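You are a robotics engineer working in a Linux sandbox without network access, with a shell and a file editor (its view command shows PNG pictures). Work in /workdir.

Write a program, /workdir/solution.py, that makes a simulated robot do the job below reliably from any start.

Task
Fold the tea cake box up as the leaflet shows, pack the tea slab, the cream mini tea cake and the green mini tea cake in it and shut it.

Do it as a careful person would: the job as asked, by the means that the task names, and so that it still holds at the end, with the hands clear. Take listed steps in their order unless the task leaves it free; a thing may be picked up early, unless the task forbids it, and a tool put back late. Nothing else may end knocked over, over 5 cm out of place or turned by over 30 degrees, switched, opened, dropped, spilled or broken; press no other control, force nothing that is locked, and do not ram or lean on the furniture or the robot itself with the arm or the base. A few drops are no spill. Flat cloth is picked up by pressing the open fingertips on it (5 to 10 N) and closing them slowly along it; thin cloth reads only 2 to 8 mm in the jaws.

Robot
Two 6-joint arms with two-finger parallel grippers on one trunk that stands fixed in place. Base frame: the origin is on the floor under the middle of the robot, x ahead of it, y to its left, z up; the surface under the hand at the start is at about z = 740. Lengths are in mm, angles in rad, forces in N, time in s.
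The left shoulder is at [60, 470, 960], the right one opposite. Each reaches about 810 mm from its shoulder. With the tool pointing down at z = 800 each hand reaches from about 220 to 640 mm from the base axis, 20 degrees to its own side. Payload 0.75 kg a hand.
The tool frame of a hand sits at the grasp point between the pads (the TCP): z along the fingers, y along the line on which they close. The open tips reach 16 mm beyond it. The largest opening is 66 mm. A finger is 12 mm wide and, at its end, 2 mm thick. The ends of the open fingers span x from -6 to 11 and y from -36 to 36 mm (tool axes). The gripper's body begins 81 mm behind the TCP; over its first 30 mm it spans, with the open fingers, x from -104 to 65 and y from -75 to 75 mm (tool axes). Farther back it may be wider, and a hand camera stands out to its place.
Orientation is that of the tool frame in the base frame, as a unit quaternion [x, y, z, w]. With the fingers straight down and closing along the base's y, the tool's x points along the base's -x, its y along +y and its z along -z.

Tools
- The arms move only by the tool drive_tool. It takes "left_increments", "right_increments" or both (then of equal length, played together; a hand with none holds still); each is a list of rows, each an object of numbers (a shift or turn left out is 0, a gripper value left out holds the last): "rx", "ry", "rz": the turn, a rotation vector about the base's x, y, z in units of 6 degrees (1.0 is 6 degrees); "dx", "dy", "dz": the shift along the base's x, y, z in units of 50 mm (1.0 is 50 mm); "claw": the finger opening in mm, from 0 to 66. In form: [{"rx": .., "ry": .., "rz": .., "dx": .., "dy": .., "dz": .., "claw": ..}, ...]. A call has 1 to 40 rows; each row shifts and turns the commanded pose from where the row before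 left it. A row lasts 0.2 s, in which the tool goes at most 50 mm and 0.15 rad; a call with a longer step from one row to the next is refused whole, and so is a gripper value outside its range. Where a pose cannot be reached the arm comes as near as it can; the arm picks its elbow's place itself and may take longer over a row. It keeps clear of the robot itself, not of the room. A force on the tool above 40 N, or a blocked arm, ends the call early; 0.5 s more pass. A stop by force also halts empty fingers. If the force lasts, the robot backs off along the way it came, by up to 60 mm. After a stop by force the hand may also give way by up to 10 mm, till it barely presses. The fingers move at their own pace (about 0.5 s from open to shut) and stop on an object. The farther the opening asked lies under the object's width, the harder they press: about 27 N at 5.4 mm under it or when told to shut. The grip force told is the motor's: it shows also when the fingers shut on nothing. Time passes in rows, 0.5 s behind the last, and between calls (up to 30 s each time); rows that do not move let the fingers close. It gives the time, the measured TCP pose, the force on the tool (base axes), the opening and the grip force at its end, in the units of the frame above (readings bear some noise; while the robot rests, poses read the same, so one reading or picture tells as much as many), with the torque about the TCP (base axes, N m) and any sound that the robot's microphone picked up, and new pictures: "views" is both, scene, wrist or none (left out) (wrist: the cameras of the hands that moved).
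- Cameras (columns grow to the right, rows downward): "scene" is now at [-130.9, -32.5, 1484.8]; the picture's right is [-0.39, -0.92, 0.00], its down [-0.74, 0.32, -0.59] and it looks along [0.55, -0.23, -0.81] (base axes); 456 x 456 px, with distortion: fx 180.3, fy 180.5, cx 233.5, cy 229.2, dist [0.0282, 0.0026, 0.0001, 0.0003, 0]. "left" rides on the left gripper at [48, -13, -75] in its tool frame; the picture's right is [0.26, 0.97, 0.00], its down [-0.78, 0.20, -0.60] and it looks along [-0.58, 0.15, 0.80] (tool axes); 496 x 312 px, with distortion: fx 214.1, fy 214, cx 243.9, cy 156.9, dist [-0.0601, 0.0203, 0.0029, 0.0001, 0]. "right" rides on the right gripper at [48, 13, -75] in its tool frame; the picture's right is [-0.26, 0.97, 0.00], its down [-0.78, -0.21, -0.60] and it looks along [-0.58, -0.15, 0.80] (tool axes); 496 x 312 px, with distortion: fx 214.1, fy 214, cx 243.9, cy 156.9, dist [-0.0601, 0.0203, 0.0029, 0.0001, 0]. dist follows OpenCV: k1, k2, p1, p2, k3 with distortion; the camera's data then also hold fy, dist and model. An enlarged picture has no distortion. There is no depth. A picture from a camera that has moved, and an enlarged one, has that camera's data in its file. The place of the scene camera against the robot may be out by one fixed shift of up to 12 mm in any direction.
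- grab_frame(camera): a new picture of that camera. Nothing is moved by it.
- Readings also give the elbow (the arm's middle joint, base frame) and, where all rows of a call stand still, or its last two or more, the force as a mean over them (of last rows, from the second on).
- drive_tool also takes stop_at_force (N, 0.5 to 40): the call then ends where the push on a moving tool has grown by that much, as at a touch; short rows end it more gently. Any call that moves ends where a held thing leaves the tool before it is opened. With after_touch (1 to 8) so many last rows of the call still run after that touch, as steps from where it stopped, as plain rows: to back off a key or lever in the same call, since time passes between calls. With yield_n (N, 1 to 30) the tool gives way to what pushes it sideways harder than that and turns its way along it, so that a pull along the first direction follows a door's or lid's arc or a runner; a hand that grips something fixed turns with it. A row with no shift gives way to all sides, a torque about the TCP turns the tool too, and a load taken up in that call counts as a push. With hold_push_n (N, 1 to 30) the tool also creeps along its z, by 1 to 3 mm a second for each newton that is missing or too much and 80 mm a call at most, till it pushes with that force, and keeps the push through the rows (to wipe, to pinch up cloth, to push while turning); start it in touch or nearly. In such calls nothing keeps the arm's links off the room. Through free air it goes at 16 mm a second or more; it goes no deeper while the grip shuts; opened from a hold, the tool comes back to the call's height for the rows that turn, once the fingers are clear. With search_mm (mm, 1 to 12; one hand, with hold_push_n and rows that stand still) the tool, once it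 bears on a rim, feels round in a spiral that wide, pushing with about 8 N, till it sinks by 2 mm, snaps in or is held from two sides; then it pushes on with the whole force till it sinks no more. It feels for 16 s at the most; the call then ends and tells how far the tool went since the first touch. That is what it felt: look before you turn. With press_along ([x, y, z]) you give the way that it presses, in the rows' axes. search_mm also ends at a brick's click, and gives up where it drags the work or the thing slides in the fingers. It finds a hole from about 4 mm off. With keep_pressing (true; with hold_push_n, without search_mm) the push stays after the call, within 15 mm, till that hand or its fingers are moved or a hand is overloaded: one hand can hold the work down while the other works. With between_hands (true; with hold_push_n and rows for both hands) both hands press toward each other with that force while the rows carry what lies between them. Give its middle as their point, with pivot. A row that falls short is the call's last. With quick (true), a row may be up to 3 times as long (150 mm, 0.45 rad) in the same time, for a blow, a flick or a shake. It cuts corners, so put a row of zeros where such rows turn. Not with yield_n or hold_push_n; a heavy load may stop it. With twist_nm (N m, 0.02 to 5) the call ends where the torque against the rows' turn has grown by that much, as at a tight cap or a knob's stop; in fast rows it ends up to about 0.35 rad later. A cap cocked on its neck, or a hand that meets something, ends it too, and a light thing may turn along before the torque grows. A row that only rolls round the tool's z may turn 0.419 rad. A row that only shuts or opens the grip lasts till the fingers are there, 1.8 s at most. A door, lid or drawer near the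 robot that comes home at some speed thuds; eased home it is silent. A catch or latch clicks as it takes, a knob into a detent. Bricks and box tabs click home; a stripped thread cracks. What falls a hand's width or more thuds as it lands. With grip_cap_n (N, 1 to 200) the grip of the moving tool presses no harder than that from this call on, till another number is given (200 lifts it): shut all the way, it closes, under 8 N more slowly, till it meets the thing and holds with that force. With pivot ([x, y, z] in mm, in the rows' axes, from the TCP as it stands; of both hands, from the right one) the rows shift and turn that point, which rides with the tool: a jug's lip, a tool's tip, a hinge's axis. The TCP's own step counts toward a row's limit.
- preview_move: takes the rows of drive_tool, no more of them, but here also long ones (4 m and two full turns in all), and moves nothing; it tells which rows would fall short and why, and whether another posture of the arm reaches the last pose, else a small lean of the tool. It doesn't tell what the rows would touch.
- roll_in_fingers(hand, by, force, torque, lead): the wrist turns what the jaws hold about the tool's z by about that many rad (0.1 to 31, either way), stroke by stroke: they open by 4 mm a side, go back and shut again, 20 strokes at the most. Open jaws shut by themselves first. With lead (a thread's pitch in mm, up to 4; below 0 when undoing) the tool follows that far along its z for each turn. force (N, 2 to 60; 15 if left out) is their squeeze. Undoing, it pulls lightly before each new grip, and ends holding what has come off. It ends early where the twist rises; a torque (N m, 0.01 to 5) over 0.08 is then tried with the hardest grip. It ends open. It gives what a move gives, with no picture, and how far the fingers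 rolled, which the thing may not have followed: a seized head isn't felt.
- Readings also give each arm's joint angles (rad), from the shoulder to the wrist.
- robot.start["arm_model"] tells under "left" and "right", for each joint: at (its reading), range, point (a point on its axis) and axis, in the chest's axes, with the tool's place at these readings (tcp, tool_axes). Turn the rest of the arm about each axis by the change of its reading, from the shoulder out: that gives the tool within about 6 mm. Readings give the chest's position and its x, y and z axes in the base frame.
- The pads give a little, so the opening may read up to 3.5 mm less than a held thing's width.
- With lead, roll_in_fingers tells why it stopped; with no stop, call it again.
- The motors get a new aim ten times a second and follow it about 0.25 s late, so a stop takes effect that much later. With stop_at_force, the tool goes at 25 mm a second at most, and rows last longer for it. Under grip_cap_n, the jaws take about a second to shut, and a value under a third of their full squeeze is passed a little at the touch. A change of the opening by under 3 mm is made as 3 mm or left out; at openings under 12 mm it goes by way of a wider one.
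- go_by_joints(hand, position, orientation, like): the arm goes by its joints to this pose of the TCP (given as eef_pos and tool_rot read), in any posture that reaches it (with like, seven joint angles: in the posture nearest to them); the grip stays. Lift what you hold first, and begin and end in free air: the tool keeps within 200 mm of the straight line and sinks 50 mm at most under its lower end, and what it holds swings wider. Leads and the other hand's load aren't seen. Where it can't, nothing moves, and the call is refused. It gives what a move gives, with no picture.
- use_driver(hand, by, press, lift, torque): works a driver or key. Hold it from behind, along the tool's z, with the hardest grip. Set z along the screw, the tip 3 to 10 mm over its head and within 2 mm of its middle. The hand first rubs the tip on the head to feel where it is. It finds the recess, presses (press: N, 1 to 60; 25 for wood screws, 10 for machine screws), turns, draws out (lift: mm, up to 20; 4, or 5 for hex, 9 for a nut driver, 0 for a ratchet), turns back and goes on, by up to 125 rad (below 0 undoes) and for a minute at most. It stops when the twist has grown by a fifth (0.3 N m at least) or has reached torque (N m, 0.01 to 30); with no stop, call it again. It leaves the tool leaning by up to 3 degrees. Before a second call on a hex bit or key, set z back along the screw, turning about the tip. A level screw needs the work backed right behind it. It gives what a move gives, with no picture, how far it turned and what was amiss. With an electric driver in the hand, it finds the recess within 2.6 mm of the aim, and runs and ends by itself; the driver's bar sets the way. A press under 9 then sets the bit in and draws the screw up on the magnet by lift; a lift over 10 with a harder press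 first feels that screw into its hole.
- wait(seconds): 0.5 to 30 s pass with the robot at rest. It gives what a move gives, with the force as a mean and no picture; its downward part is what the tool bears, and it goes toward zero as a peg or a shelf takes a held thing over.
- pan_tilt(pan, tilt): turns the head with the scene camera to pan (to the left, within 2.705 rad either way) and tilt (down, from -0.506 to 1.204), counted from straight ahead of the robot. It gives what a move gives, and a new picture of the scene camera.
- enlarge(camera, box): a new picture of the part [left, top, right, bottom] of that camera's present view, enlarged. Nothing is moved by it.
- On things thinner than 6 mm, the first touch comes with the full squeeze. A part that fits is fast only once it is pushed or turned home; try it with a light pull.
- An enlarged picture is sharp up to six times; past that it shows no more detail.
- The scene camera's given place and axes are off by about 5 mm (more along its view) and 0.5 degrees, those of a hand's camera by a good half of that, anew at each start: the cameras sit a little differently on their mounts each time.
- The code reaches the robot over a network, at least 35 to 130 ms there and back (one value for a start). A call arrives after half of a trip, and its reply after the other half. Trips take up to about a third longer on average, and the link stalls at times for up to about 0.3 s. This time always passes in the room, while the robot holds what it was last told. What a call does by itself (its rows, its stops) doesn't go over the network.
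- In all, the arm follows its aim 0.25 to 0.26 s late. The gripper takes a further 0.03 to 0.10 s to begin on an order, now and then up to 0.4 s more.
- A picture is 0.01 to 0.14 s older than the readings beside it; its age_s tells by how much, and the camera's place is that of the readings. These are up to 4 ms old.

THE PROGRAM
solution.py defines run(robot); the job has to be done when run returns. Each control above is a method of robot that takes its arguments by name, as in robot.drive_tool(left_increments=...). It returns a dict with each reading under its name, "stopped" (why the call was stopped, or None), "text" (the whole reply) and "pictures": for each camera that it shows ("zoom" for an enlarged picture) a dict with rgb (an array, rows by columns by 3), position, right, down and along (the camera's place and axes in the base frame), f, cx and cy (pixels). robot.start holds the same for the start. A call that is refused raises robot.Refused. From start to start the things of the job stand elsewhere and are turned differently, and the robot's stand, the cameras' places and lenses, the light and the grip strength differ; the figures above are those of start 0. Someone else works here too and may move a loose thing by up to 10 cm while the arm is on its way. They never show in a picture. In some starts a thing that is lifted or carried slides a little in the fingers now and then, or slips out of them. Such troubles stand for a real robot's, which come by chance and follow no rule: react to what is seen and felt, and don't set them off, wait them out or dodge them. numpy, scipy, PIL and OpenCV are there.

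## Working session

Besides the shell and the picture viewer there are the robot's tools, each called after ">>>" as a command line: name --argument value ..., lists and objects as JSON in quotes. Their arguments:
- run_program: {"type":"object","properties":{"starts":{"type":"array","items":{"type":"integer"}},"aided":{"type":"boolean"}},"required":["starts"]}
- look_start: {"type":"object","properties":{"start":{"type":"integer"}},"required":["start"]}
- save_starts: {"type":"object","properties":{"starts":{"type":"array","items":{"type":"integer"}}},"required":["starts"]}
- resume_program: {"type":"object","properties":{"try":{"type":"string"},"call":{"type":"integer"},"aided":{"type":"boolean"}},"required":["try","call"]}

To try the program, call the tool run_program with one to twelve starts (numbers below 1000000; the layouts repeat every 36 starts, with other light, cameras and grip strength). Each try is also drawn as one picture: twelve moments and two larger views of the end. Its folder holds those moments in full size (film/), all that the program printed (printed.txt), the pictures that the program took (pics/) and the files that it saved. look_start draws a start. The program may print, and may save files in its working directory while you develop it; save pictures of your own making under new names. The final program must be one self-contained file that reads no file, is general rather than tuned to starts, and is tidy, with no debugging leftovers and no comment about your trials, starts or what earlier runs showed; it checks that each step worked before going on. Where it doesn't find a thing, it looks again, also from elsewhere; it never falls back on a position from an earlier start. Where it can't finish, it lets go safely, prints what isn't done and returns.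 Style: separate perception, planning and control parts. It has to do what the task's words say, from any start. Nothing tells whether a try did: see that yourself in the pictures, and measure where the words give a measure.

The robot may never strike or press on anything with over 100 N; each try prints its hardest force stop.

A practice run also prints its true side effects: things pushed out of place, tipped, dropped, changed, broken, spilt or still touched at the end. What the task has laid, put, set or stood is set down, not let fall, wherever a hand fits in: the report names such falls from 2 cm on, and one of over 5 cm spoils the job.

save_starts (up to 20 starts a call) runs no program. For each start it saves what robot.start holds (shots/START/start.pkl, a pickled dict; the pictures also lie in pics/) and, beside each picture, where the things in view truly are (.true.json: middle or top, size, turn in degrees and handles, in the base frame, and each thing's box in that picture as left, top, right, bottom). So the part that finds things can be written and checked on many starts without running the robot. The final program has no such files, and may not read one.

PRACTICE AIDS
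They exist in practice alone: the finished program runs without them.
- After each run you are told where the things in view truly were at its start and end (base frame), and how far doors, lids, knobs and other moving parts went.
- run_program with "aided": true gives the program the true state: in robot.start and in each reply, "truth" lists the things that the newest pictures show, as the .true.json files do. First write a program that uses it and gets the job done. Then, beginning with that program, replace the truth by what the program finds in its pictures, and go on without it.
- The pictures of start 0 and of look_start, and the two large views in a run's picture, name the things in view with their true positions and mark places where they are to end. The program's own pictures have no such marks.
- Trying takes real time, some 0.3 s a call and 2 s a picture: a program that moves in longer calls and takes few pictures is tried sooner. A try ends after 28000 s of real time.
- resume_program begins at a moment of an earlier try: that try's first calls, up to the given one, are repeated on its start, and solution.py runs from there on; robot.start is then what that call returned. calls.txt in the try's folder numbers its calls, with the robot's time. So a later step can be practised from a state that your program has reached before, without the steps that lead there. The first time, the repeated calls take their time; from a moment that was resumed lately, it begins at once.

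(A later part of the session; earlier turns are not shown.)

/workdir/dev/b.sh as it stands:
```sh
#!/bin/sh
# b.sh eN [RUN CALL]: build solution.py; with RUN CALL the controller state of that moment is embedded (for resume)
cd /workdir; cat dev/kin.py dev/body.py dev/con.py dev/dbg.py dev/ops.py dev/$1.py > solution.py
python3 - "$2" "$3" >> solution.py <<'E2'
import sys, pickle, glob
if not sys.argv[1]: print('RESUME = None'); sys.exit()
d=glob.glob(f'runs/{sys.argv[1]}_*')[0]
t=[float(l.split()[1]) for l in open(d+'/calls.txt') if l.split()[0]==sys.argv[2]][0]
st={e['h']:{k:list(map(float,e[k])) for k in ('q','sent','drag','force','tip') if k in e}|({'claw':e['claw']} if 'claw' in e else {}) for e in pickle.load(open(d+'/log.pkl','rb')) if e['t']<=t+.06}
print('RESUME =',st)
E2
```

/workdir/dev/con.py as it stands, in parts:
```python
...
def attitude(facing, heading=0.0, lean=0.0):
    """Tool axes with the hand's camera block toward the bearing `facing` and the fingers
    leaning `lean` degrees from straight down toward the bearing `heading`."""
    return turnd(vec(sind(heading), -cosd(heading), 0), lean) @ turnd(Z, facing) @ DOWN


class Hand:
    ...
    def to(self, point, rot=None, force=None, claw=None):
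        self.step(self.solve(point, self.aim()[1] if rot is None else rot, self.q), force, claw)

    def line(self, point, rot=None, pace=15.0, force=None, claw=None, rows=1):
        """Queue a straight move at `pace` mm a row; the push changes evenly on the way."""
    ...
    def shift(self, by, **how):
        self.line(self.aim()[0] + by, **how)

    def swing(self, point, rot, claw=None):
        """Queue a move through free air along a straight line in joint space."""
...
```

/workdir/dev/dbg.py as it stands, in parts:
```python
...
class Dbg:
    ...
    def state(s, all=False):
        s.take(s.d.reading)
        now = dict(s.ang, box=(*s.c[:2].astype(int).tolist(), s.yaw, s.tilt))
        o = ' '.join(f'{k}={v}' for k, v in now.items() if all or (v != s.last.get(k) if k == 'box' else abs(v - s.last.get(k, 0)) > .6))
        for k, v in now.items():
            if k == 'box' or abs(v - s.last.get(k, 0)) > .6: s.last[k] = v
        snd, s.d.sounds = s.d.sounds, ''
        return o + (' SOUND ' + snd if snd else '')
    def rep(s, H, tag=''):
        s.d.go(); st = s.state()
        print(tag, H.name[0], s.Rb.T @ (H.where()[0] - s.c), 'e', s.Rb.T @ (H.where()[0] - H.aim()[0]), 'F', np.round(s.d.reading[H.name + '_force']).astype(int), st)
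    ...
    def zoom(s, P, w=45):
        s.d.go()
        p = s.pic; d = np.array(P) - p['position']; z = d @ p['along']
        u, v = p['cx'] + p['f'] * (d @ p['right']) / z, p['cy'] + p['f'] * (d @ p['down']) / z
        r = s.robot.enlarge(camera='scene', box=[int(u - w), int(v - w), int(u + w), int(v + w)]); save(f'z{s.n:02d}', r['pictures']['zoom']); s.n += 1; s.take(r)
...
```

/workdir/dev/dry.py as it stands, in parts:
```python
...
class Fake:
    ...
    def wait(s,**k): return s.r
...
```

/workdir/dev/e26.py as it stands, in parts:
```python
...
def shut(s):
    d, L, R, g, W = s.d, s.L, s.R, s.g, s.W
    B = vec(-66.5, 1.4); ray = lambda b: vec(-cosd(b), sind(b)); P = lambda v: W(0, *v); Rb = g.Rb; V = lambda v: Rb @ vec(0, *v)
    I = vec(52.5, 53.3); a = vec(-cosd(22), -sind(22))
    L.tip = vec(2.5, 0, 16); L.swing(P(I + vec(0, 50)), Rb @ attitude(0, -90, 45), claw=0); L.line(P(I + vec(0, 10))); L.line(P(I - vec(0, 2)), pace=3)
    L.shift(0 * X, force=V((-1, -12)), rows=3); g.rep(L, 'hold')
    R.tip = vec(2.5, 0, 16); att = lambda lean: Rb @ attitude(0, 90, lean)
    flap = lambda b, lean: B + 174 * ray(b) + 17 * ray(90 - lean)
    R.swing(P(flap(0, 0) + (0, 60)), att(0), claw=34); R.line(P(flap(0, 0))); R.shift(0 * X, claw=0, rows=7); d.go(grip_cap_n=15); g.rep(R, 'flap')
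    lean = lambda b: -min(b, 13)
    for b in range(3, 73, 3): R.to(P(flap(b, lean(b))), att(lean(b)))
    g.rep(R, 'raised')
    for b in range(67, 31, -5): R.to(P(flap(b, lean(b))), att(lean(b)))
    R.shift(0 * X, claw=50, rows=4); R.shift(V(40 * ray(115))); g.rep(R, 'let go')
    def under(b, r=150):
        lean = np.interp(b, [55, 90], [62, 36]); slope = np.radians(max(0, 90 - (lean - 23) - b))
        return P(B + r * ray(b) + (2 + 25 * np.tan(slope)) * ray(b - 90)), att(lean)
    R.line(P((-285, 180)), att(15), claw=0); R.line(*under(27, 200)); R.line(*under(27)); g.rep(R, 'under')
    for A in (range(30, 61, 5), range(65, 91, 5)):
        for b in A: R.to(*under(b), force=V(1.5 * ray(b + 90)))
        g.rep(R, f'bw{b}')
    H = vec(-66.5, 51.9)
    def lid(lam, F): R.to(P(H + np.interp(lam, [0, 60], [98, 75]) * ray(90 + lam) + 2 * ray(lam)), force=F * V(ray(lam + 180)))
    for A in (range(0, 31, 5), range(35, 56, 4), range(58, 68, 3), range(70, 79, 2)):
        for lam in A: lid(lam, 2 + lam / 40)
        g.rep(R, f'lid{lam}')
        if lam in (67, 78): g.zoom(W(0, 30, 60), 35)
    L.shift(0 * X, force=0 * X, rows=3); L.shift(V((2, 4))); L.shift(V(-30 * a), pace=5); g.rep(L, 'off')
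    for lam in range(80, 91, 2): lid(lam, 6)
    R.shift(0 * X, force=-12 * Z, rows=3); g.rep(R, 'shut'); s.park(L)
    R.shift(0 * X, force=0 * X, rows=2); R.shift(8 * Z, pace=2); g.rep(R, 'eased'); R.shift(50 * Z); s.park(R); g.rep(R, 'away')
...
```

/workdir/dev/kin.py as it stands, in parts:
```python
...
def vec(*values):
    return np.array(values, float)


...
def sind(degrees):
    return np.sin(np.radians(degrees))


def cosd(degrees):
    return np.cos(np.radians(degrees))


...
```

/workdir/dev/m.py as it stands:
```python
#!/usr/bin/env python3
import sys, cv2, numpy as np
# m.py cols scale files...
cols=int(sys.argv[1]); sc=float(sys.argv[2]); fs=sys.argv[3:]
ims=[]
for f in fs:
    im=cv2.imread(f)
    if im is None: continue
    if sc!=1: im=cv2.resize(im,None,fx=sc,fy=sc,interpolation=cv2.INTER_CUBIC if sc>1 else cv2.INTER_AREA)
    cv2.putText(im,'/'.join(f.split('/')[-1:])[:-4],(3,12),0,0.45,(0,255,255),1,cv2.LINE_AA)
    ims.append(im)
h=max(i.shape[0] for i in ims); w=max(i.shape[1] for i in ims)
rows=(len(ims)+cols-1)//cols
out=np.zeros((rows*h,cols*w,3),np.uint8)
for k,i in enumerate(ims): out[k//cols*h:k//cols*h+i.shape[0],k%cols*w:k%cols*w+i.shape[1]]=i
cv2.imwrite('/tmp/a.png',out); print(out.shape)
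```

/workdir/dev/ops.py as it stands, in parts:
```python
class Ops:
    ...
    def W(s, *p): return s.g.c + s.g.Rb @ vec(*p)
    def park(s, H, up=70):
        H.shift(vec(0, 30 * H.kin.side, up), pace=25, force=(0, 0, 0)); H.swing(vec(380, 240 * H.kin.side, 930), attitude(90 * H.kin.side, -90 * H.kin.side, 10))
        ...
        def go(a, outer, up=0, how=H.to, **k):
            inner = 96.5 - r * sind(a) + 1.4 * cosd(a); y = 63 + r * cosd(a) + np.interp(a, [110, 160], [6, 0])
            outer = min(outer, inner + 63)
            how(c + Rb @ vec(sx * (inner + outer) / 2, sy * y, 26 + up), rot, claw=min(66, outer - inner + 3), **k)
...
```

```bash
cd /workdir
python3 - <<'EOF'
s=open('dev/e26.py').read()
a=s.index("    flap = lambda b, lean"); b=s.index("    def under(")
s=s[:a]+"""    def wing(b, x=-90.5):
        return W(x, *(B + 112 * ray(b) + 22 * ray(b + 90))), Rb @ attitude(-90, 90, 32 - 57 * b / 72)
    p, rot = wing(0); R.swing(p + 80 * Z, rot, claw=30); R.line(p); R.shift(0 * X, claw=0, rows=7); d.go(grip_cap_n=12); g.rep(R, 'wing')
    for b in range(4, 73, 4): R.to(*wing(b))
    g.rep(R, 'raised')
    for b in range(67, 31, -5): R.to(*wing(b))
    R.shift(0 * X, claw=30, rows=4); R.shift(75 * Z); g.rep(R, 'let go')
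"""+s[b:]
s=s.replace("R.line(P((-285, 180)), att(15), claw=0)","R.swing(P((-285, 180)), att(15), claw=0)")
a=s.index("    for A in (range(0, 31, 5), range(35"); b=s.index("    for lam in range(80, 91, 2)")
s=s[:a]+"""    for A in (range(0, 31, 5), range(35, 61, 5)):
        for lam in A: lid(lam, 2 + lam / 40)
        g.rep(R, f'lid{lam}')
    C = lambda lam: H + 123 * ray(90 + lam)
    on = lambda lam, phi, r=28: P(C(lam) + r * ray(90 + lam + phi) + 2.5 * ray(lam + phi))
    L.shift(0 * X, force=0 * X, rows=2); L.line(P((72, 66))); L.line(P((78, 96)))
    for phi in range(66, 115, 8): L.to(on(60, phi), force=V((-1.5, 0)) * (phi > 95))
    g.rep(L, 'flap in'); g.zoom(W(0, 30, 60), 35)
    for lam in range(62, 73, 2): lid(lam, 3.5); L.to(on(lam, 114))
    g.rep(R, 'down')
    for lam in (74, 76, 78): lid(lam, 3.5); L.to(P((52, 60)))
    g.rep(R, 'down'); g.zoom(W(0, 30, 60), 35)
    L.shift(V((25, 8)), force=0 * X, pace=5); g.rep(L, 'off')
"""+s[b:]
open('dev/e27.py','w').write(s)
EOF
sh dev/b.sh e27 && python3 dev/dry.py 5 397 48 0 -p 2>&1 | tail -8; sh dev/b.sh e27 039 212
```

```text
zero left [ 0.  0.  0. -0.  0.  0.]
zero right [ 0.  0.  0. -0.  0.  0.]
hold; flap120; flap170; flat; done; hold; wing; raised; let go; under; bw60; bw90; lid30; lid60; flap in; down; down; off; shut; eased; away; bw=-0.0 Nbe=0.0 NS=0.0 lid=-0.0 Nw=0.0 fw=-0.0 Nfe=-0.0 Fbe=0.0 FS=0.0 top=-0.0 Fw=0.0 box=(397, 48, 0.0, 0)

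calls 23 time 78.6
```

>>> resume_program --try "039_start5" --call 212 --aided true

```text
start 5: the program ran to its end; ended at 657 s after 25 calls; force stops 0; side effects: none; picture: runs/043_start5/film.png
truly, at the start (base frame, mm): tea cake box middle [394.0, 104.0, 741.0], turned 177.0 degrees; tea slab middle [381.0, -268.0, 750.0], turned 155.0 degrees; tea cake box inside top [393.0, 102.0, 743.0], turned 177.0 degrees; mini tea cake middle [490.0, -294.0, 750.0], turned -36.0 degrees; mini tea cake middle [350.0, -437.0, 750.0], turned 154.0 degrees; tea cake box back wall middle [389.0, 12.0, 741.0], turned to -0.0 degrees (shut 90.0, open 0.0); tea cake box right back ear middle [268.0, 19.0, 741.0], turned to 0.0 degrees (shut 90.0, open 0.0); tea cake box right side middle [272.0, 110.0, 741.0], turned to 0.0 degrees (shut 90.0, open 0.0); tea cake box lid middle [385.0, -74.0, 741.0], turned to -0.0 degrees (shut 90.0, open 0.0); tea cake box right lid wing middle [274.0, -71.0, 741.0], turned to 0.0 degrees (shut 90.0, open 0.0); tea cake box front wall middle [398.0, 196.0, 741.0], turned to -0.0 degrees (shut 90.0, open 0.0); tea cake box right front ear middle [277.0, 202.0, 741.0], turned to -0.0 degrees (shut 90.0, open 0.0); tea cake box left back ear middle [510.0, 7.0, 741.0], turned to 0.0 degrees (shut 90.0, open 0.0); tea cake box left side middle [515.0, 98.0, 741.0], turned to 0.0 degrees (shut 90.0, open 0.0); tea cake box wall top middle [400.0, 224.0, 741.0], turned to -0.0 degrees (shut 90.0, open 0.0); tea cake box left lid wing middle [495.0, -83.0, 741.0], turned to 0.0 degrees (shut 90.0, open 0.0)
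truly, at the end (base frame, mm): tea cake box middle [397.0, 49.0, 741.0], turned 180.0 degrees; tea slab middle [394.0, 13.0, 753.0], turned 179.0 degrees; tea cake box inside top [397.0, 47.0, 743.0], turned 180.0 degrees; mini tea cake middle [434.0, 66.0, 753.0], turned -36.0 degrees; mini tea cake middle [357.0, 69.0, 753.0], turned 64.0 degrees; tea cake box wall top middle [397.0, 112.0, 792.0], turned to 76.4 degrees (shut 90.0, open 0.0); tea cake box front wall middle [397.0, 116.0, 767.0], turned to 89.6 degrees (shut 90.0, open 0.0); tea cake box inner wall middle [397.0, 109.0, 768.0], turned to 102.5 degrees (shut 90.0, open 0.0); tea cake box lid middle [396.0, -36.0, 840.0], turned to 51.6 degrees (shut 90.0, open 0.0); tea cake box lid flap middle [396.0, -3.0, 894.0], turned to 94.3 degrees (shut 90.0, open 0.0); tea cake box right lid wing middle [304.0, -17.0, 839.0], turned to 90.0 degrees (shut 90.0, open 0.0); tea cake box right side middle [300.0, 50.0, 767.0], turned to 89.7 degrees (shut 90.0, open 0.0); tea cake box back wall middle [396.0, -34.0, 761.0], turned to 50.7 degrees (shut 90.0, open 0.0); tea cake box left side middle [493.0, 48.0, 767.0], turned to 90.0 degrees (shut 90.0, open 0.0); leaflet middle [647.0, 286.0, 873.0], turned -81.0 degrees; tea cake box right back ear middle [328.0, -14.0, 767.0], turned to 89.8 degrees (shut 90.0, open 0.0)
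truly, parts that move: tea cake box back wall turns from 90 (shut) to 0 (open) degrees: -0 at the start, -0.1 to 90.6 on the way, 50.7 at the end; tea cake box right back ear turns from 90 (shut) to 0 (open) degrees: 0 at the start, 0 to 93 on the way, 89.8 at the end; tea cake box right side turns from 90 (shut) to 0 (open) degrees: 0 at the start, 0 to 89.7 on the way, 89.7 at the end; tea cake box lid turns from 90 (shut) to 0 (open) degrees: -0 at the start, -4.2 to 92.6 on the way, 51.6 at the end; tea cake box right lid wing turns from 90 (shut) to 0 (open) degrees: 0 at the start, 0 to 92.5 on the way, 90 at the end; tea cake box front wall turns from 90 (shut) to 0 (open) degrees: -0 at the start, -0 to 90.5 on the way, 89.6 at the end; tea cake box right front ear turns from 90 (shut) to 0 (open) degrees: -0 at the start, -0 to -0 on the way, -0 at the end; tea cake box left back ear turns from 90 (shut) to 0 (open) degrees: 0 at the start, 0 to 92.2 on the way, 92.2 at the end
hold l [  -1.8 -140.8    1. ] e [-1.8  1.2 -2. ] F [-2  3 17] flap=62.6 top=76.2 Nw=92.5 fw=89.6 inn=102.7 Fw=93.8 NS=89.7 Nbe=93.0 FS=90.1 Fbe=92.2 box=(397, 48, 0.0, 0)
flap120 r [  -2.1 -225.7   27.2] e [-2.1  1.4 -2.6] F [-4 -5  3] flap=126.1
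flap170 r [  -1.3 -211.8    7.7] e [-1.3 -1.8 -2.1] F [ -7 -10  13] flap=172.0
flat r [  -0.7 -211.     7.4] e [-0.7 -1.  -2.3] F [-7 -8 20] 
done r [  -2.1 -268.6   66. ] e [-2.1 -0.1 -3.5] F [ 5  2 -4] flap=94.4
hold l [ 0.7 55.  53.3] e [0.7 1.5 2. ] F [-5  3 19] fw=90.5 box=(397, 47, 0.0, 0)
wing r [ -88.9 -180.9   19.7] e [-1.5 -0.9 -3.7] F [ 0 -2  2] Nw=90.4 box=(397, 47, -1.0, 0)
raised r [-92.5 -82.1 113.2] e [-2.  -1.9 -1.6] F [ -6 -15  -3] flap=93.7 top=77.7 Nw=91.6 lid=-4.2 bw=73.9
let go r [ -91.5 -149.4  153. ] e [-1.   0.4 -1.4] F [ 0  0 -2] Nw=90.1 lid=0.3 bw=27.7
under r [  -1.  -206.7   55.9] e [-1.  -0.6 -1.9] F [-4 -2  2] 
bw60 r [  -3.3 -141.6  130.1] e [-3.3  1.6 -0.2] F [ 0 -3 -5] lid=4.5 bw=58.4
bw90 r [ -3.7 -67.8 151.7] e [-3.7  0.7  0.3] F [-6 -6  0] lid=7.4 bw=85.9
lid30 r [ -2.3 -22.8 128.4] e [-2.3  2.2  0.6] F [-4 -7  3] lid=30.8 bw=90.6
lid60 r [-4.2  0.7 89.4] e [-4.2  3.3 -1.7] F [-4 -6  4] lid=61.9
flap in l [ 1.6 45.7 87. ] e [-0.2  2.3  1.2] F [-6  5  3] flap=112.0 top=76.5 fw=89.6 box=(396, 49, 0.0, 0)
down r [-3.2  5.1 74. ] e [-3.2  0.9 -3. ] F [-4 -6  3] lid=74.3
down r [-4.1  7.3 67. ] e [-3.1  0.8 -2.5] F [-4 -6  5] flap=109.7 lid=79.8 box=(397, 49, 0.0, 0)
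off l [-1.7 77.2 69. ] e [-0.7  0.2  1. ] F [ 4 -3 -4] flap=96.9 lid=81.0
shut r [-3.8  9.2 49.7] e [-3.8  0.7 -4.2] F [-5 -9 15] flap=94.4 lid=92.6
eased r [-0.6 11.6 63.9] e [-0.6  3.1  2. ] F [ 2  0 -3] lid=84.0 bw=89.1
away r [ -19.7 -288.6  188.7] e [-2.7  0.4 -1.3] F [4 3 0] lid=51.6 bw=50.7
flap=94.3 top=76.4 Nw=90.0 lid=51.6 fw=89.6 inn=102.5 Fw=93.7 bw=50.7 NS=89.7 Nbe=93.0 FS=90.0 Fbe=92.2 box=(397, 49, 0.0, 0)
```

```bash
cd /workdir
cat > dev/e28.py <<'EOF'
def shut(s):
    d, L, R, g, W = s.d, s.L, s.R, s.g, s.W
    B = vec(-66.5, 1.4); ray = lambda b: vec(-cosd(b), sind(b)); P = lambda v: W(0, *v); Rb = g.Rb; V = lambda v: Rb @ vec(0, *v)
    I = vec(52.5, 53.3)
    L.tip = vec(2.5, 0, 16); L.swing(P(I + vec(0, 50)), Rb @ attitude(0, -90, 45), claw=0); L.line(P(I + vec(0, 10))); L.line(P(I - vec(0, 2)), pace=3)
    L.shift(0 * X, force=V((-1, -12)), rows=3); g.rep(L, 'hold')
    R.tip = vec(2.5, 0, 16); att = lambda lean: Rb @ attitude(0, 90, lean)
    lean = lambda b: max(28 - b, -13)
    flap = lambda b: (P(B + 174 * ray(b) + 17 * ray(90 - lean(b))), att(lean(b)))
    p, rot = flap(0); R.swing(p - 70 * rot[:, 2], rot, claw=34); R.line(p); R.shift(0 * X, claw=0, rows=7); d.go(grip_cap_n=15); g.rep(R, 'flap')
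    for b in range(3, 73, 3): R.to(*flap(b))
    g.rep(R, 'raised')
    for b in range(67, 31, -5): R.to(*flap(b))
    R.shift(0 * X, claw=50, rows=4); R.shift(40 * Z); g.rep(R, 'let go')
    def under(b, r=150):
        lean = np.interp(b, [55, 90], [62, 36]); slope = np.radians(max(0, 90 - (lean - 23) - b))
        return P(B + r * ray(b) + (2 + 25 * np.tan(slope)) * ray(b - 90)), att(lean)
    R.line(P((-285, 180)), att(15), claw=0); R.line(*under(27, 200)); R.line(*under(27)); g.rep(R, 'under')
    for b in range(30, 91, 5): R.to(*under(b), force=V(1.5 * ray(b + 90)))
    g.rep(R, f'bw{b}')
    H = vec(-66.5, 51.9)
    def lid(lam, F, brace=0):
        upper = H + np.interp(lam, [5, 60, 90], [98, 58, 62]) * ray(90 + lam) + 2 * ray(lam)
        lean = np.interp(lam, [60, 75, 90], [36, 23, 9]); gap = np.interp(lam, [10, 35], [0, 64])
        R.to(P(upper - gap / 2 * vec(cosd(lean), sind(lean))), att(lean), force=V(F * ray(lam + 180) + vec(brace, 0)), claw=gap * 66 / 64)
    for A in (range(0, 31, 5), range(33, 61, 3)):
        for lam in A: lid(lam, 2 + lam / 30)
        g.rep(R, f'lid{lam}')
    C = lambda lam: H + 123 * ray(90 + lam)
    on = lambda lam, phi, r=29: P(C(lam) + r * ray(90 + lam + phi) + 2.5 * ray(lam + phi))
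    L.shift(0 * X, force=0 * X, rows=2); L.line(P((74, 66))); L.line(P((88, 105))); L.line(on(60, 40)); d.go()
    for A in (range(48, 81, 8), range(85, 114, 4)):
        for phi in A:
            F = np.interp(phi, [55, 113], [0, 5.5]); L.to(on(60, phi), force=V(F * ray(180 + 60 + phi))); lid(60, 4, F * .8)
        g.rep(L, f'flap {phi}'); g.rep(R)
    g.zoom(W(0, 30, 60), 35)
    for lam in range(62, 73, 2): lid(lam, 4, 4.4); L.to(on(lam, 113))
    g.rep(R, 'down'); g.rep(L)
    for lam in (74, 76, 78): lid(lam, 5, 4.4); L.to(P((52, 60)), force=V((-5.5, -1)))
    g.rep(R, 'down'); g.zoom(W(0, 30, 60), 35)
    for k in (.66, .33, 0): L.to(P((52 + 8 * (1 - k), 61)), force=V((-5.5 * k, 0))); lid(78, 5, 4.4 * k)
    L.shift(V((25, 8)), pace=8); g.rep(L, 'off')
    for lam in range(80, 91, 2): lid(lam, 7)
    R.shift(0 * X, force=-12 * Z, rows=3); g.rep(R, 'shut'); s.park(L)
    R.shift(0 * X, force=0 * X, rows=2); R.shift(vec(0, -3, 8), pace=2); g.rep(R, 'eased'); R.shift(vec(0, -10, 50)); s.park(R); g.rep(R, 'away')
    s.d.reading = s.d.robot.wait(seconds=20)
def run(robot):
    o = Ops(robot); d, L, R, g, W = o.d, o.L, o.R, o.g, o.W
    shut(o); g.zoom(W(0, 0, 20), 35); print(g.state(True))
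EOF
sh dev/b.sh e28 && python3 dev/dry.py 5 397 48 0 -p 2>&1 | tail -8; sh dev/b.sh e28 039 212
```

```text
zero left [ 0.  0.  0. -0.  0.  0.]
zero right [ 0.  0.  0. -0.  0.  0.]
hold; flap; raised; let go; under; bw90; lid30; lid60; flap 80; ; flap 113; ; down; ; down; off; shut; eased; away; bw=-0.0 Nbe=0.0 NS=0.0 lid=-0.0 Nw=0.0 fw=-0.0 Nfe=-0.0 Fbe=0.0 FS=0.0 top=-0.0 Fw=0.0 box=(397, 48, 0.0, 0)

calls 19 time 61.800000000000004
```

>>> resume_program --try "039_start5" --call 212 --aided true

```text
start 5: the program ran to its end; ended at 660 s after 22 calls; force stops 0; side effects: none; picture: runs/044_start5/film.png
truly, at the start (base frame, mm): tea cake box middle [394.0, 104.0, 741.0], turned 177.0 degrees; tea slab middle [381.0, -268.0, 750.0], turned 155.0 degrees; tea cake box inside top [393.0, 102.0, 743.0], turned 177.0 degrees; mini tea cake middle [490.0, -294.0, 750.0], turned -36.0 degrees; mini tea cake middle [350.0, -437.0, 750.0], turned 154.0 degrees; tea cake box back wall middle [389.0, 12.0, 741.0], turned to -0.0 degrees (shut 90.0, open 0.0); tea cake box right back ear middle [268.0, 19.0, 741.0], turned to 0.0 degrees (shut 90.0, open 0.0); tea cake box right side middle [272.0, 110.0, 741.0], turned to 0.0 degrees (shut 90.0, open 0.0); tea cake box lid middle [385.0, -74.0, 741.0], turned to -0.0 degrees (shut 90.0, open 0.0); tea cake box right lid wing middle [274.0, -71.0, 741.0], turned to 0.0 degrees (shut 90.0, open 0.0); tea cake box front wall middle [398.0, 196.0, 741.0], turned to -0.0 degrees (shut 90.0, open 0.0); tea cake box right front ear middle [277.0, 202.0, 741.0], turned to -0.0 degrees (shut 90.0, open 0.0); tea cake box left back ear middle [510.0, 7.0, 741.0], turned to 0.0 degrees (shut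 90.0, open 0.0); tea cake box left side middle [515.0, 98.0, 741.0], turned to 0.0 degrees (shut 90.0, open 0.0); tea cake box wall top middle [400.0, 224.0, 741.0], turned to -0.0 degrees (shut 90.0, open 0.0); tea cake box left lid wing middle [495.0, -83.0, 741.0], turned to 0.0 degrees (shut 90.0, open 0.0)
truly, at the end (base frame, mm): tea cake box middle [412.0, 78.0, 741.0], turned 179.0 degrees; tea slab middle [409.0, 42.0, 753.0], turned 179.0 degrees; tea cake box inside top [412.0, 76.0, 743.0], turned 179.0 degrees; mini tea cake middle [449.0, 96.0, 753.0], turned -36.0 degrees; mini tea cake middle [372.0, 99.0, 753.0], turned 64.0 degrees; tea cake box wall top middle [413.0, 141.0, 792.0], turned to 76.0 degrees (shut 90.0, open 0.0); tea cake box front wall middle [413.0, 145.0, 767.0], turned to 89.6 degrees (shut 90.0, open 0.0); tea cake box inner wall middle [413.0, 138.0, 769.0], turned to 102.9 degrees (shut 90.0, open 0.0); tea cake box lid flap middle [412.0, 3.0, 909.0], turned to 70.7 degrees (shut 90.0, open 0.0); tea cake box lid middle [411.0, -19.0, 841.0], turned to 42.3 degrees (shut 90.0, open 0.0); tea cake box right side middle [316.0, 79.0, 767.0], turned to 89.6 degrees (shut 90.0, open 0.0); tea cake box right lid wing middle [320.0, 1.0, 844.0], turned to 92.4 degrees (shut 90.0, open 0.0); tea cake box left side middle [509.0, 77.0, 767.0], turned to 90.0 degrees (shut 90.0, open 0.0); leaflet middle [647.0, 286.0, 873.0], turned -81.0 degrees; tea cake box right back ear middle [343.0, 15.0, 767.0], turned to 89.3 degrees (shut 90.0, open 0.0); tea cake box back wall middle [411.0, -5.0, 761.0], turned to 49.8 degrees (shut 90.0, open 0.0)
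truly, parts that move: tea cake box back wall turns from 90 (shut) to 0 (open) degrees: -0 at the start, -0 to 90.7 on the way, 49.8 at the end; tea cake box right back ear turns from 90 (shut) to 0 (open) degrees: 0 at the start, 0 to 93.2 on the way, 89.3 at the end; tea cake box right side turns from 90 (shut) to 0 (open) degrees: 0 at the start, 0 to 89.7 on the way, 89.6 at the end; tea cake box lid turns from 90 (shut) to 0 (open) degrees: -0 at the start, -0 to 75.1 on the way, 42.3 at the end; tea cake box right lid wing turns from 90 (shut) to 0 (open) degrees: 0 at the start, 0 to 92.5 on the way, 92.4 at the end; tea cake box front wall turns from 90 (shut) to 0 (open) degrees: -0 at the start, -0 to 90.5 on the way, 89.6 at the end; tea cake box right front ear turns from 90 (shut) to 0 (open) degrees: -0 at the start, -0 to -0 on the way, -0 at the end; tea cake box left back ear turns from 90 (shut) to 0 (open) degrees: 0 at the start, 0 to 92.6 on the way, 92.6 at the end
hold l [-2.7 51.9 52.4] e [-2.7 -1.6  1.1] F [-4  2 18] flap=62.6 top=76.0 Nw=92.5 fw=90.4 inn=102.9 Fw=93.8 NS=89.7 Nbe=93.0 FS=90.1 Fbe=92.2 box=(397, 47, 0.0, 0)
flap r [  -0.5 -247.2   14. ] e [-0.5  1.2 -2.4] F [-4 -3  2] 
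raised r [  -0.2 -116.1  180.4] e [-2.2  0.3 -3. ] F [ -8 -12  -3] flap=29.7 lid=9.4 bw=64.3 box=(397, 47, -1.0, 1)
let go r [  -0.3 -213.1  149.2] e [-0.3 -0.2 -1.3] F [-1  0 -3] flap=60.2 lid=0.1 fw=89.8 box=(397, 47, -1.0, 0)
under r [  -1.6 -206.5   54.9] e [-1.6 -0.4 -2.9] F [-4 -3  2] bw=26.5
bw90 r [ -3.3 -67.9 149.2] e [-3.3  0.6 -2.2] F [-6 -6  0] lid=8.1 bw=85.5
lid30 r [ -4.7 -45.4 107.3] e [-4.7  3.7  0.3] F [0 1 4] lid=32.4 bw=90.6
lid60 r [ -4.6 -37.9  75. ] e [-4.6  5.2 11.2] F [ -6 -10  19] lid=53.2 fw=90.4
flap 80 l [ 0.1 58.5 92.5] e [ 0.1  0.9 -0.3] F [-5  4  2] flap=87.4 fw=89.6 box=(398, 50, 0.0, 0)
 r [ -5.2 -38.9  74.9] e [-3.4  7.3 11.1] F [-4 -8 16] 
flap 113 l [-6.9 37.1 86.3] e [-4.9 -3.9  1.4] F [-5  6  3] flap=121.8 box=(400, 55, 0.0, 0)
 r [ -4.7 -38.5  75. ] e [-2.7  9.6 11.2] F [-2 -9 12] 
down r [ -5.6 -34.1  69.8] e [-3.6 10.2 11.5] F [ -5 -10  12] flap=123.3 lid=62.7 box=(402, 60, 0.0, 0)
 l [-10.3  38.7  62.3] e [-8.3 -6.7  1.5] F [1 1 3] 
down r [ -6.1 -33.1  66.7] e [-4.1 11.8 11.4] F [-5 -8 12] flap=124.7 lid=67.9 box=(404, 67, 0.0, 0)
off l [-3.9 82.8 69.6] e [-1.9  0.8  0.6] F [ 4 -3 -3] flap=96.4 lid=68.9 box=(406, 70, 0.0, 0)
shut r [ -6.9 -32.9  70.7] e [-1.9  9.2 21.8] F [ -9 -14  25] box=(411, 76, 0.0, 0)
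eased r [ -7.8 -40.3  69.9] e [-1.8  6.8 13. ] F [6 8 3] flap=90.4 lid=75.1 bw=85.5 Nbe=89.3 box=(412, 78, 0.0, 0)
away r [ -27.5 -316.9  189.4] e [-1.   1.6 -0.6] F [5 3 1] flap=70.7 lid=42.3 box=(412, 78, -1.0, 0)
flap=70.7 top=76.0 Nw=92.4 lid=42.3 fw=89.6 inn=102.9 Fw=93.7 bw=85.5 NS=89.6 Nbe=89.3 FS=90.0 Fbe=92.6 box=(412, 78, -1.0, 0)
```

```bash
cd /workdir && python3 - <<'EOF'
s=open('dev/e28.py').read()
s=s.replace("def lid(lam, F, brace=0):","def lid(lam, F, brace=0, r=None):").replace("np.interp(lam, [5, 60, 90], [98, 58, 62]) * ray","(r or np.interp(lam, [5, 45, 59, 60, 90], [98, 56, 46, 57, 61])) * ray")
s=s.replace("range(33, 61, 3)):\n        for lam in A: lid(lam, 2 + lam / 30)\n        g.rep(R, f'lid{lam}')","range(33, 58, 3)):\n        for lam in A: lid(lam, 2 + lam / 30)\n        g.rep(R, f'lid{lam}')\n    for r in (46, 49, 52, 55, 57): lid(60, 4, r=r)\n    g.rep(R, 'braced')")
s=s.replace("range(85, 114, 4)","range(85, 110, 4)").replace("[55, 113], [0, 5.5]","[55, 109], [0, 4.5]").replace("F * .8","F * .7").replace("4.4","3.2").replace("on(lam, 113)","on(lam, 109)").replace("5.5","4.5").replace("P((52, 60))","P((53.5, 60))").replace("(52 + 8","(53.5 + 8")
open('dev/e29.py','w').write(s)
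EOF
sh dev/b.sh e29 && python3 dev/dry.py 5 397 48 0 -p 2>&1 | tail -4; sh dev/b.sh e29 039 212
```

```text
zero right [ 0.  0.  0. -0.  0.  0.]
hold; flap; raised; let go; under; bw90; lid30; lid57; braced; flap 80; ; flap 109; ; down; ; down; off; shut; eased; away; bw=-0.0 Nbe=0.0 NS=0.0 lid=-0.0 Nw=0.0 fw=-0.0 Nfe=-0.0 Fbe=0.0 FS=0.0 top=-0.0 Fw=0.0 box=(397, 48, 0.0, 0)

calls 20 time 63.0
```

>>> resume_program --try "039_start5" --call 212 --aided true

```text
start 5: the program ran to its end; ended at 662 s after 23 calls; force stops 0; side effects: none; picture: runs/045_start5/film.png
truly, at the start (base frame, mm): tea cake box middle [394.0, 104.0, 741.0], turned 177.0 degrees; tea slab middle [381.0, -268.0, 750.0], turned 155.0 degrees; tea cake box inside top [393.0, 102.0, 743.0], turned 177.0 degrees; mini tea cake middle [490.0, -294.0, 750.0], turned -36.0 degrees; mini tea cake middle [350.0, -437.0, 750.0], turned 154.0 degrees; tea cake box back wall middle [389.0, 12.0, 741.0], turned to -0.0 degrees (shut 90.0, open 0.0); tea cake box right back ear middle [268.0, 19.0, 741.0], turned to 0.0 degrees (shut 90.0, open 0.0); tea cake box right side middle [272.0, 110.0, 741.0], turned to 0.0 degrees (shut 90.0, open 0.0); tea cake box lid middle [385.0, -74.0, 741.0], turned to -0.0 degrees (shut 90.0, open 0.0); tea cake box right lid wing middle [274.0, -71.0, 741.0], turned to 0.0 degrees (shut 90.0, open 0.0); tea cake box front wall middle [398.0, 196.0, 741.0], turned to -0.0 degrees (shut 90.0, open 0.0); tea cake box right front ear middle [277.0, 202.0, 741.0], turned to -0.0 degrees (shut 90.0, open 0.0); tea cake box left back ear middle [510.0, 7.0, 741.0], turned to 0.0 degrees (shut 90.0, open 0.0); tea cake box left side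 middle [515.0, 98.0, 741.0], turned to 0.0 degrees (shut 90.0, open 0.0); tea cake box wall top middle [400.0, 224.0, 741.0], turned to -0.0 degrees (shut 90.0, open 0.0); tea cake box left lid wing middle [495.0, -83.0, 741.0], turned to 0.0 degrees (shut 90.0, open 0.0)
truly, at the end (base frame, mm): tea cake box middle [403.0, 54.0, 741.0], turned -180.0 degrees; tea cake box wall top middle [403.0, 118.0, 792.0], turned to 76.1 degrees (shut 90.0, open 0.0); tea cake box front wall middle [403.0, 121.0, 767.0], turned to 89.6 degrees (shut 90.0, open 0.0); tea cake box inner wall middle [403.0, 114.0, 769.0], turned to 102.8 degrees (shut 90.0, open 0.0); tea cake box lid flap middle [403.0, 110.0, 767.0], turned to 86.0 degrees (shut 90.0, open 0.0); tea cake box lid middle [403.0, 47.0, 790.0], turned to 93.8 degrees (shut 90.0, open 0.0); tea cake box right lid wing middle [311.0, 50.0, 771.0], turned to 92.5 degrees (shut 90.0, open 0.0); tea cake box right side middle [306.0, 54.0, 767.0], turned to 89.7 degrees (shut 90.0, open 0.0); tea cake box left lid wing middle [493.0, 50.0, 771.0], turned to 93.7 degrees (shut 90.0, open 0.0); tea cake box left side middle [499.0, 54.0, 767.0], turned to 90.0 degrees (shut 90.0, open 0.0); leaflet middle [647.0, 286.0, 873.0], turned -81.0 degrees; tea cake box back wall middle [403.0, -13.0, 767.0], turned to 87.7 degrees (shut 90.0, open 0.0); tea cake box right back ear middle [334.0, -8.0, 767.0], turned to 91.0 degrees (shut 90.0, open 0.0); leaflet middle [685.0, -200.0, 873.0], turned 89.0 degrees
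truly, parts that move: tea cake box back wall turns from 90 (shut) to 0 (open) degrees: -0 at the start, -0 to 90.6 on the way, 87.7 at the end; tea cake box right back ear turns from 90 (shut) to 0 (open) degrees: 0 at the start, 0 to 93 on the way, 91 at the end; tea cake box right side turns from 90 (shut) to 0 (open) degrees: 0 at the start, 0 to 89.7 on the way, 89.7 at the end; tea cake box lid turns from 90 (shut) to 0 (open) degrees: -0 at the start, -0 to 93.8 on the way, 93.8 at the end; tea cake box right lid wing turns from 90 (shut) to 0 (open) degrees: 0 at the start, 0 to 92.5 on the way, 92.5 at the end; tea cake box front wall turns from 90 (shut) to 0 (open) degrees: -0 at the start, -0 to 90.6 on the way, 89.6 at the end; tea cake box right front ear turns from 90 (shut) to 0 (open) degrees: -0 at the start, -0 to -0 on the way, -0 at the end; tea cake box left back ear turns from 90 (shut) to 0 (open) degrees: 0 at the start, 0 to 92.4 on the way, 92.3 at the end
hold l [-2.6 53.2 52.9] e [-2.6 -0.3  1.6] F [-4  4 21] flap=62.6 top=77.0 Nw=92.5 fw=90.6 inn=102.8 Fw=93.8 NS=89.7 Nbe=93.0 FS=90.1 Fbe=92.2 box=(397, 47, 0.0, 0)
flap r [   0.6 -247.    13.8] e [ 0.6  1.4 -2.6] F [-2 -3  2] 
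raised r [   0.3 -116.3  180.1] e [-1.8  0.1 -3.3] F [ -8 -11  -3] flap=29.6 lid=9.4 bw=64.4 box=(397, 47, -1.0, 1)
let go r [  -0.5 -211.8  149. ] e [-0.5  0.1 -1.5] F [ 0  0 -3] flap=59.9 lid=0.1 box=(397, 46, -1.0, 0)
under r [  -2.  -206.7   55.1] e [-2.  -0.6 -2.7] F [-4 -3  2] bw=26.3
bw90 r [ -3.1 -67.7 149.1] e [-3.1  0.8 -2.3] F [-5 -5  0] lid=8.1 bw=85.4
lid30 r [ -5.3 -49.3 100.2] e [-5.3  3.8  0.2] F [1 2 5] lid=32.6 bw=90.6
lid57 r [ -4.4 -50.3  64.7] e [-4.4  3.4  4.1] F [-2 -6 12] lid=54.4
braced r [ -4.7 -50.   65. ] e [-0.9 -3.   1.7] F [-10 -19  13] flap=58.5 fw=89.7 box=(400, 49, 0.0, 0)
flap 80 l [-3.4 58.3 91.9] e [-1.4  1.7 -0.9] F [-5  5  3] flap=71.3 lid=63.4 box=(402, 53, 0.0, 0)
 r [ -6.6 -46.4  58.3] e [-4.6  1.7 -5.1] F [-6 -8  3] 
flap 109 l [ 0.7 50.2 86.2] e [0.7 2.2 0.8] F [-4  8  4] flap=100.6 lid=66.0 bw=89.8
 r [ -6.1 -41.5  58.6] e [-6.1  2.6 -4.8] F [-3 -9  3] 
down r [ -6.4 -38.9  52.8] e [-6.4  1.3 -5.3] F [ -6 -11   4] flap=103.3 lid=79.0 bw=88.5
 l [-2.  53.1 61.4] e [-2.   0.6  0.6] F [1 4 2] 
down r [ -6.2 -37.6  52.3] e [-6.2  2.2 -2.9] F [ -7 -10   5] flap=104.6 lid=80.1 bw=90.6 box=(402, 54, 0.0, 0)
off l [-0.5 86.9 70.8] e [-0.5  0.4  1.8] F [ 5 -3 -4] flap=96.9 lid=80.9
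shut r [ -6.1 -37.2  44.7] e [-6.1 -0.1 -4.2] F [-6 -6 12] flap=87.8 top=76.3 lid=92.5 Nbe=92.3
eased r [ -3.4 -41.   54.4] e [-2.4 -0.9 -2.5] F [ 6 10 -2] flap=86.0 lid=93.8 bw=87.7 Nbe=91.0 box=(403, 54, 0.0, 0)
away r [ -25.  -292.3  189.4] e [-2.   1.7 -0.6] F [5 3 0] 
flap=86.0 top=76.1 Nw=92.5 lid=93.8 fw=89.6 inn=102.8 Fw=93.7 bw=87.7 NS=89.7 Nbe=91.0 FS=90.0 Fbe=92.3 box=(403, 54, 0.0, 0)
```

```bash
cd /workdir
python3 dev/m.py 3 1 runs/045_start5/z0*.png
```

```text
(456, 1368, 3)
```

View /tmp/a.png

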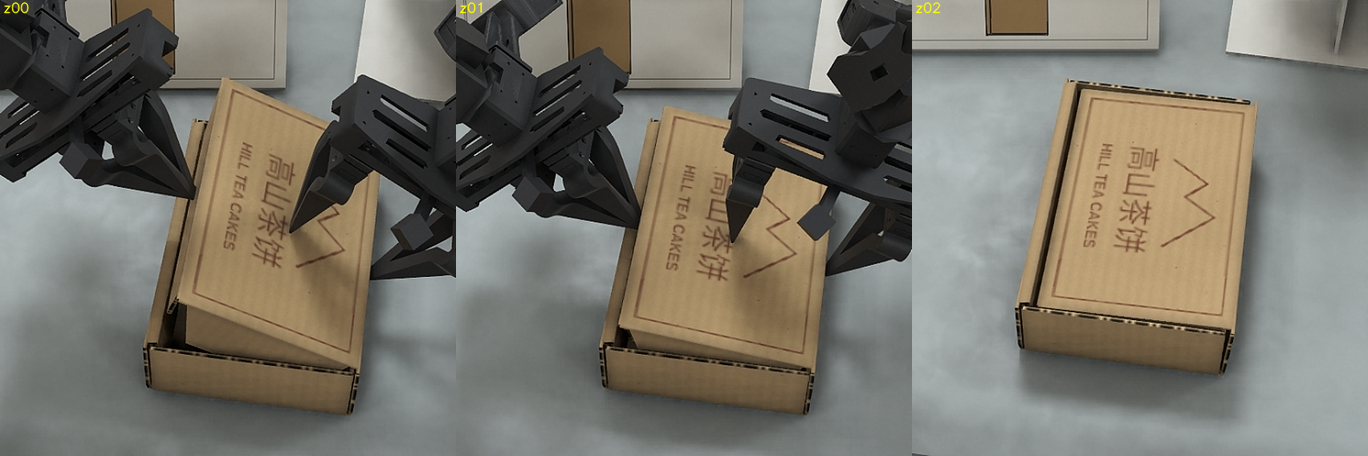

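```bash
cd /workdir && cat dev/cam.py dev/fit0.py dev/m.py; python3 dev/m.py 4 1 $(for i in 0 1 2 3 4 5 6 7 8 9 10 11; do echo shots/$i/pics/000_scene.png; done); cat shots/1/pics/000_left.json
```

```text
import numpy as np, cv2, json
def load(f):
    d=json.load(open(f+'.json'))
    for k in ('position','right','down','along','dist'):
        if k in d and d[k] is not None: d[k]=np.array(d[k],float)
    d['rgb']=cv2.cvtColor(cv2.imread(f+'.png'),cv2.COLOR_BGR2RGB)
    return d
def proj(p,P):
    d=np.asarray(P,float)-p['position']
    z=d@p['along']; x=d@p['right']/z; y=d@p['down']/z
    if p.get('dist') is not None:
        k1,k2,p1,p2,k3=p['dist']; r2=x*x+y*y; s=1+k1*r2+k2*r2*r2+k3*r2**3
        x,y=x*s+2*p1*x*y+p2*(r2+2*x*x), y*s+p1*(r2+2*y*y)+2*p2*x*y
    return np.stack([p['cx']+p['f']*x,p['cy']+p.get('fy',p['f'])*y],-1)
def ortho(p,c,yaw,ur,vr,z,s):
    u=np.arange(ur[0],ur[1],1/s); v=np.arange(vr[0],vr[1],1/s)
    V,U=np.meshgrid(v,u)
    a=np.radians(yaw)
    P=np.stack([c[0]+U*np.cos(a)-V*np.sin(a),c[1]+U*np.sin(a)+V*np.cos(a),np.full_like(U,z)],-1)
    m=proj(p,P).astype(np.float32)
    return cv2.remap(p['rgb'],m[...,0],m[...,1],cv2.INTER_CUBIC)
import sys; sys.path.insert(0,'/workdir/dev')
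from cam import *
from scipy.spatial.transform import Rotation as Rot
from scipy.optimize import least_squares
from scipy.ndimage import map_coordinates
half=[(0,172),(36,172),(37.5,175),(69.5,175),(71,172),(91.3,172),(94.3,123.5),(94.3,117.5),(97.7,117.5),None,(100.5,117.5),(100.5,124),(135.5,124),(145.3,104.5),(145.3,64),(147,64),(147,-64),(145.3,-64),(145.3,-101),(135.5,-120.5),(100.5,-120.5),None,(92.7,-123.5),(100.3,-125.5),(109.5,-131.5),(117,-140.5),(126,-153.5),(134.5,-169),(134.5,-216.5),(92.7,-233),(92.7,-240),(87.5,-240),(75.5,-281),(0,-281)]
segs=[]
for s in (1,-1):
    for a,b in zip(half[:-1],half[1:]):
        if a and b: segs.append(((s*a[0],a[1]),(s*b[0],b[1]),s))
    q=[(35,58.2),(72,58.2),(72,63),(35,63),(35,58.2)]
    for a,b in zip(q[:-1],q[1:]): segs.append(((s*a[0],a[1]),(s*b[0],b[1]),s))
    q=[(97.7,117.5),(97.7,66),(100.5,66),(100.5,117.5)]
    for a,b in zip(q[:-1],q[1:]): segs.append(((s*a[0],a[1]),(s*b[0],b[1]),s))
    q=[(100.5,-117),(100.5,-66),(97.2,-66),(97.2,-117)]
    for a,b in zip(q[:-1],q[1:]): segs.append(((s*a[0],a[1]),(s*b[0],b[1]),s))
P=[];N=[]
for a,b,s in segs:
    a=np.array(a);b=np.array(b);L=np.linalg.norm(b-a)
    if L<4: continue
    t=(b-a)/L;n=np.array([-t[1],t[0]])*s
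    for f in (np.arange(int(L/3)+1)+.5)/(int(L/3)+1): P.append([*(a+(b-a)*f),2.8]);N.append([*n,0])
P=np.array(P);N=np.array(N)
def moved(p,x,c):
    R=Rot.from_rotvec(x[3:]); q=dict(p)
    q['position']=R.apply(p['position']-c)+c+x[:3]
    for k in ('right','down','along'): q[k]=R.apply(p[k])
    return q
def fit(p,c,box,x0=None):
    Rb=Rot.from_euler('z',box[2],degrees=True)
    W=Rb.apply(P)+[box[0],box[1],740]; Nw=Rb.apply(N)
    im=p['rgb'].astype(np.float32)
    f=cv2.GaussianBlur(im[...,0]-im[...,2],(0,0),0.7); dark=cv2.dilate((cv2.morphologyEx((im.sum(2)<240).astype(np.uint8),cv2.MORPH_OPEN,np.ones((9,9)))),np.ones((7,7)))
    best=None
    rng=np.random.default_rng(0)
    for tr in range(25):
        x=np.r_[rng.normal(0,4,3),rng.normal(0,.03,3)]*(tr>0)
        for w in (25,18,12,8,5,3,3):
            q=moved(p,x,c); uv=proj(q,W); n=proj(q,W+Nw*.5)-uv
            T=proj(q,W+np.cross(Nw,[0,0,1])*.5)-uv; T/=np.linalg.norm(T,axis=1)[:,None]; n=n-(n*T).sum(1)[:,None]*T; n/=np.linalg.norm(n,axis=1)[:,None]
            ok=(uv[:,0]>3)&(uv[:,0]<492)&(uv[:,1]>3)&(uv[:,1]<308)&((W-q['position'])@q['along']>30)
            s=np.arange(-w,w+.1,.5); S=uv[:,None]+s[None,:,None]*n[:,None]
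            g=map_coordinates(f,[S[...,1],S[...,0]],order=1,mode='nearest'); dk=map_coordinates(dark,[S[...,1],S[...,0]],order=0,mode='nearest')
            d=g[:,:-2]-g[:,2:]; d[dk[:,1:-1]>0]=0
            j=d.argmax(1); ok&=d.max(1)>9
            tg=uv+s[1:-1][j][:,None]*n
            if ok.sum()<20: break
            r=least_squares(lambda y:np.r_[((proj(moved(p,y,c),W[ok])-tg[ok])*n[ok]).sum(1),y[:3]/10,y[3:]/.1],x,loss='cauchy',f_scale=max(w/6,.5),x_scale=[1,1,1,.01,.01,.01]); x=r.x
        else:
            sc=(abs(r.fun[:-6])<.7).sum()
            if best is None or sc>best[0]: best=(sc,x,ok.sum())
    return best,W
if __name__=='__main__':
    import pickle
    log=pickle.load(open('log.pkl','rb'))
    for k in [0,1,2,3,5,6,7,8,10,11,12,13,15,16,17,18]:
        h='left' if k<10 else 'right'
        p=load(f'w{k:02d}'); R=Rot.from_quat(log[k][h+'_tool_rot']); c=np.array(log[k][h+'_eef_pos'])+R.apply([0,0,16])
        (sc,x,n),W=fit(p,c,(393.7,103.8,-3.0))
        print(k,h,sc,n,'dp',np.round(x[:3],1),'dr',np.round(np.degrees(x[3:]),1),'tool',np.round(np.degrees(R.inv().apply(x[3:])),1),log[k][h+'_joint angles'])
        im=cv2.cvtColor(p['rgb'],cv2.COLOR_RGB2BGR)
        for q,col in ((p,(0,0,255)),(moved(p,x,c),(255,0,0))):
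            for u in proj(q,W): 
                if abs(u).max()<1000: cv2.circle(im,tuple(np.round(u).astype(int)),1,col,-1)
        cv2.imwrite(f'/tmp/f{k:02d}.png',im)
#!/usr/bin/env python3
import sys, cv2, numpy as np
# m.py cols scale files...
cols=int(sys.argv[1]); sc=float(sys.argv[2]); fs=sys.argv[3:]
ims=[]
for f in fs:
    im=cv2.imread(f)
    if im is None: continue
    if sc!=1: im=cv2.resize(im,None,fx=sc,fy=sc,interpolation=cv2.INTER_CUBIC if sc>1 else cv2.INTER_AREA)
    cv2.putText(im,'/'.join(f.split('/')[-1:])[:-4],(3,12),0,0.45,(0,255,255),1,cv2.LINE_AA)
    ims.append(im)
h=max(i.shape[0] for i in ims); w=max(i.shape[1] for i in ims)
rows=(len(ims)+cols-1)//cols
out=np.zeros((rows*h,cols*w,3),np.uint8)
for k,i in enumerate(ims): out[k//cols*h:k//cols*h+i.shape[0],k%cols*w:k%cols*w+i.shape[1]]=i
cv2.imwrite('/tmp/a.png',out); print(out.shape)
(1368, 1824, 3)
{"position": [266.1, 151.0, 1134.2], "right": [-0.2537, 0.9672, 0.0183], "down": [0.7832, 0.1942, 0.5908], "along": [0.5678, 0.1642, -0.8066], "f": 214.1, "cx": 243.9, "cy": 156.9, "fy": 214.0, "dist": [-0.0601, 0.0203, 0.0029, 0.0001, 0], "model": "radial", "age_s": 0.028}
```

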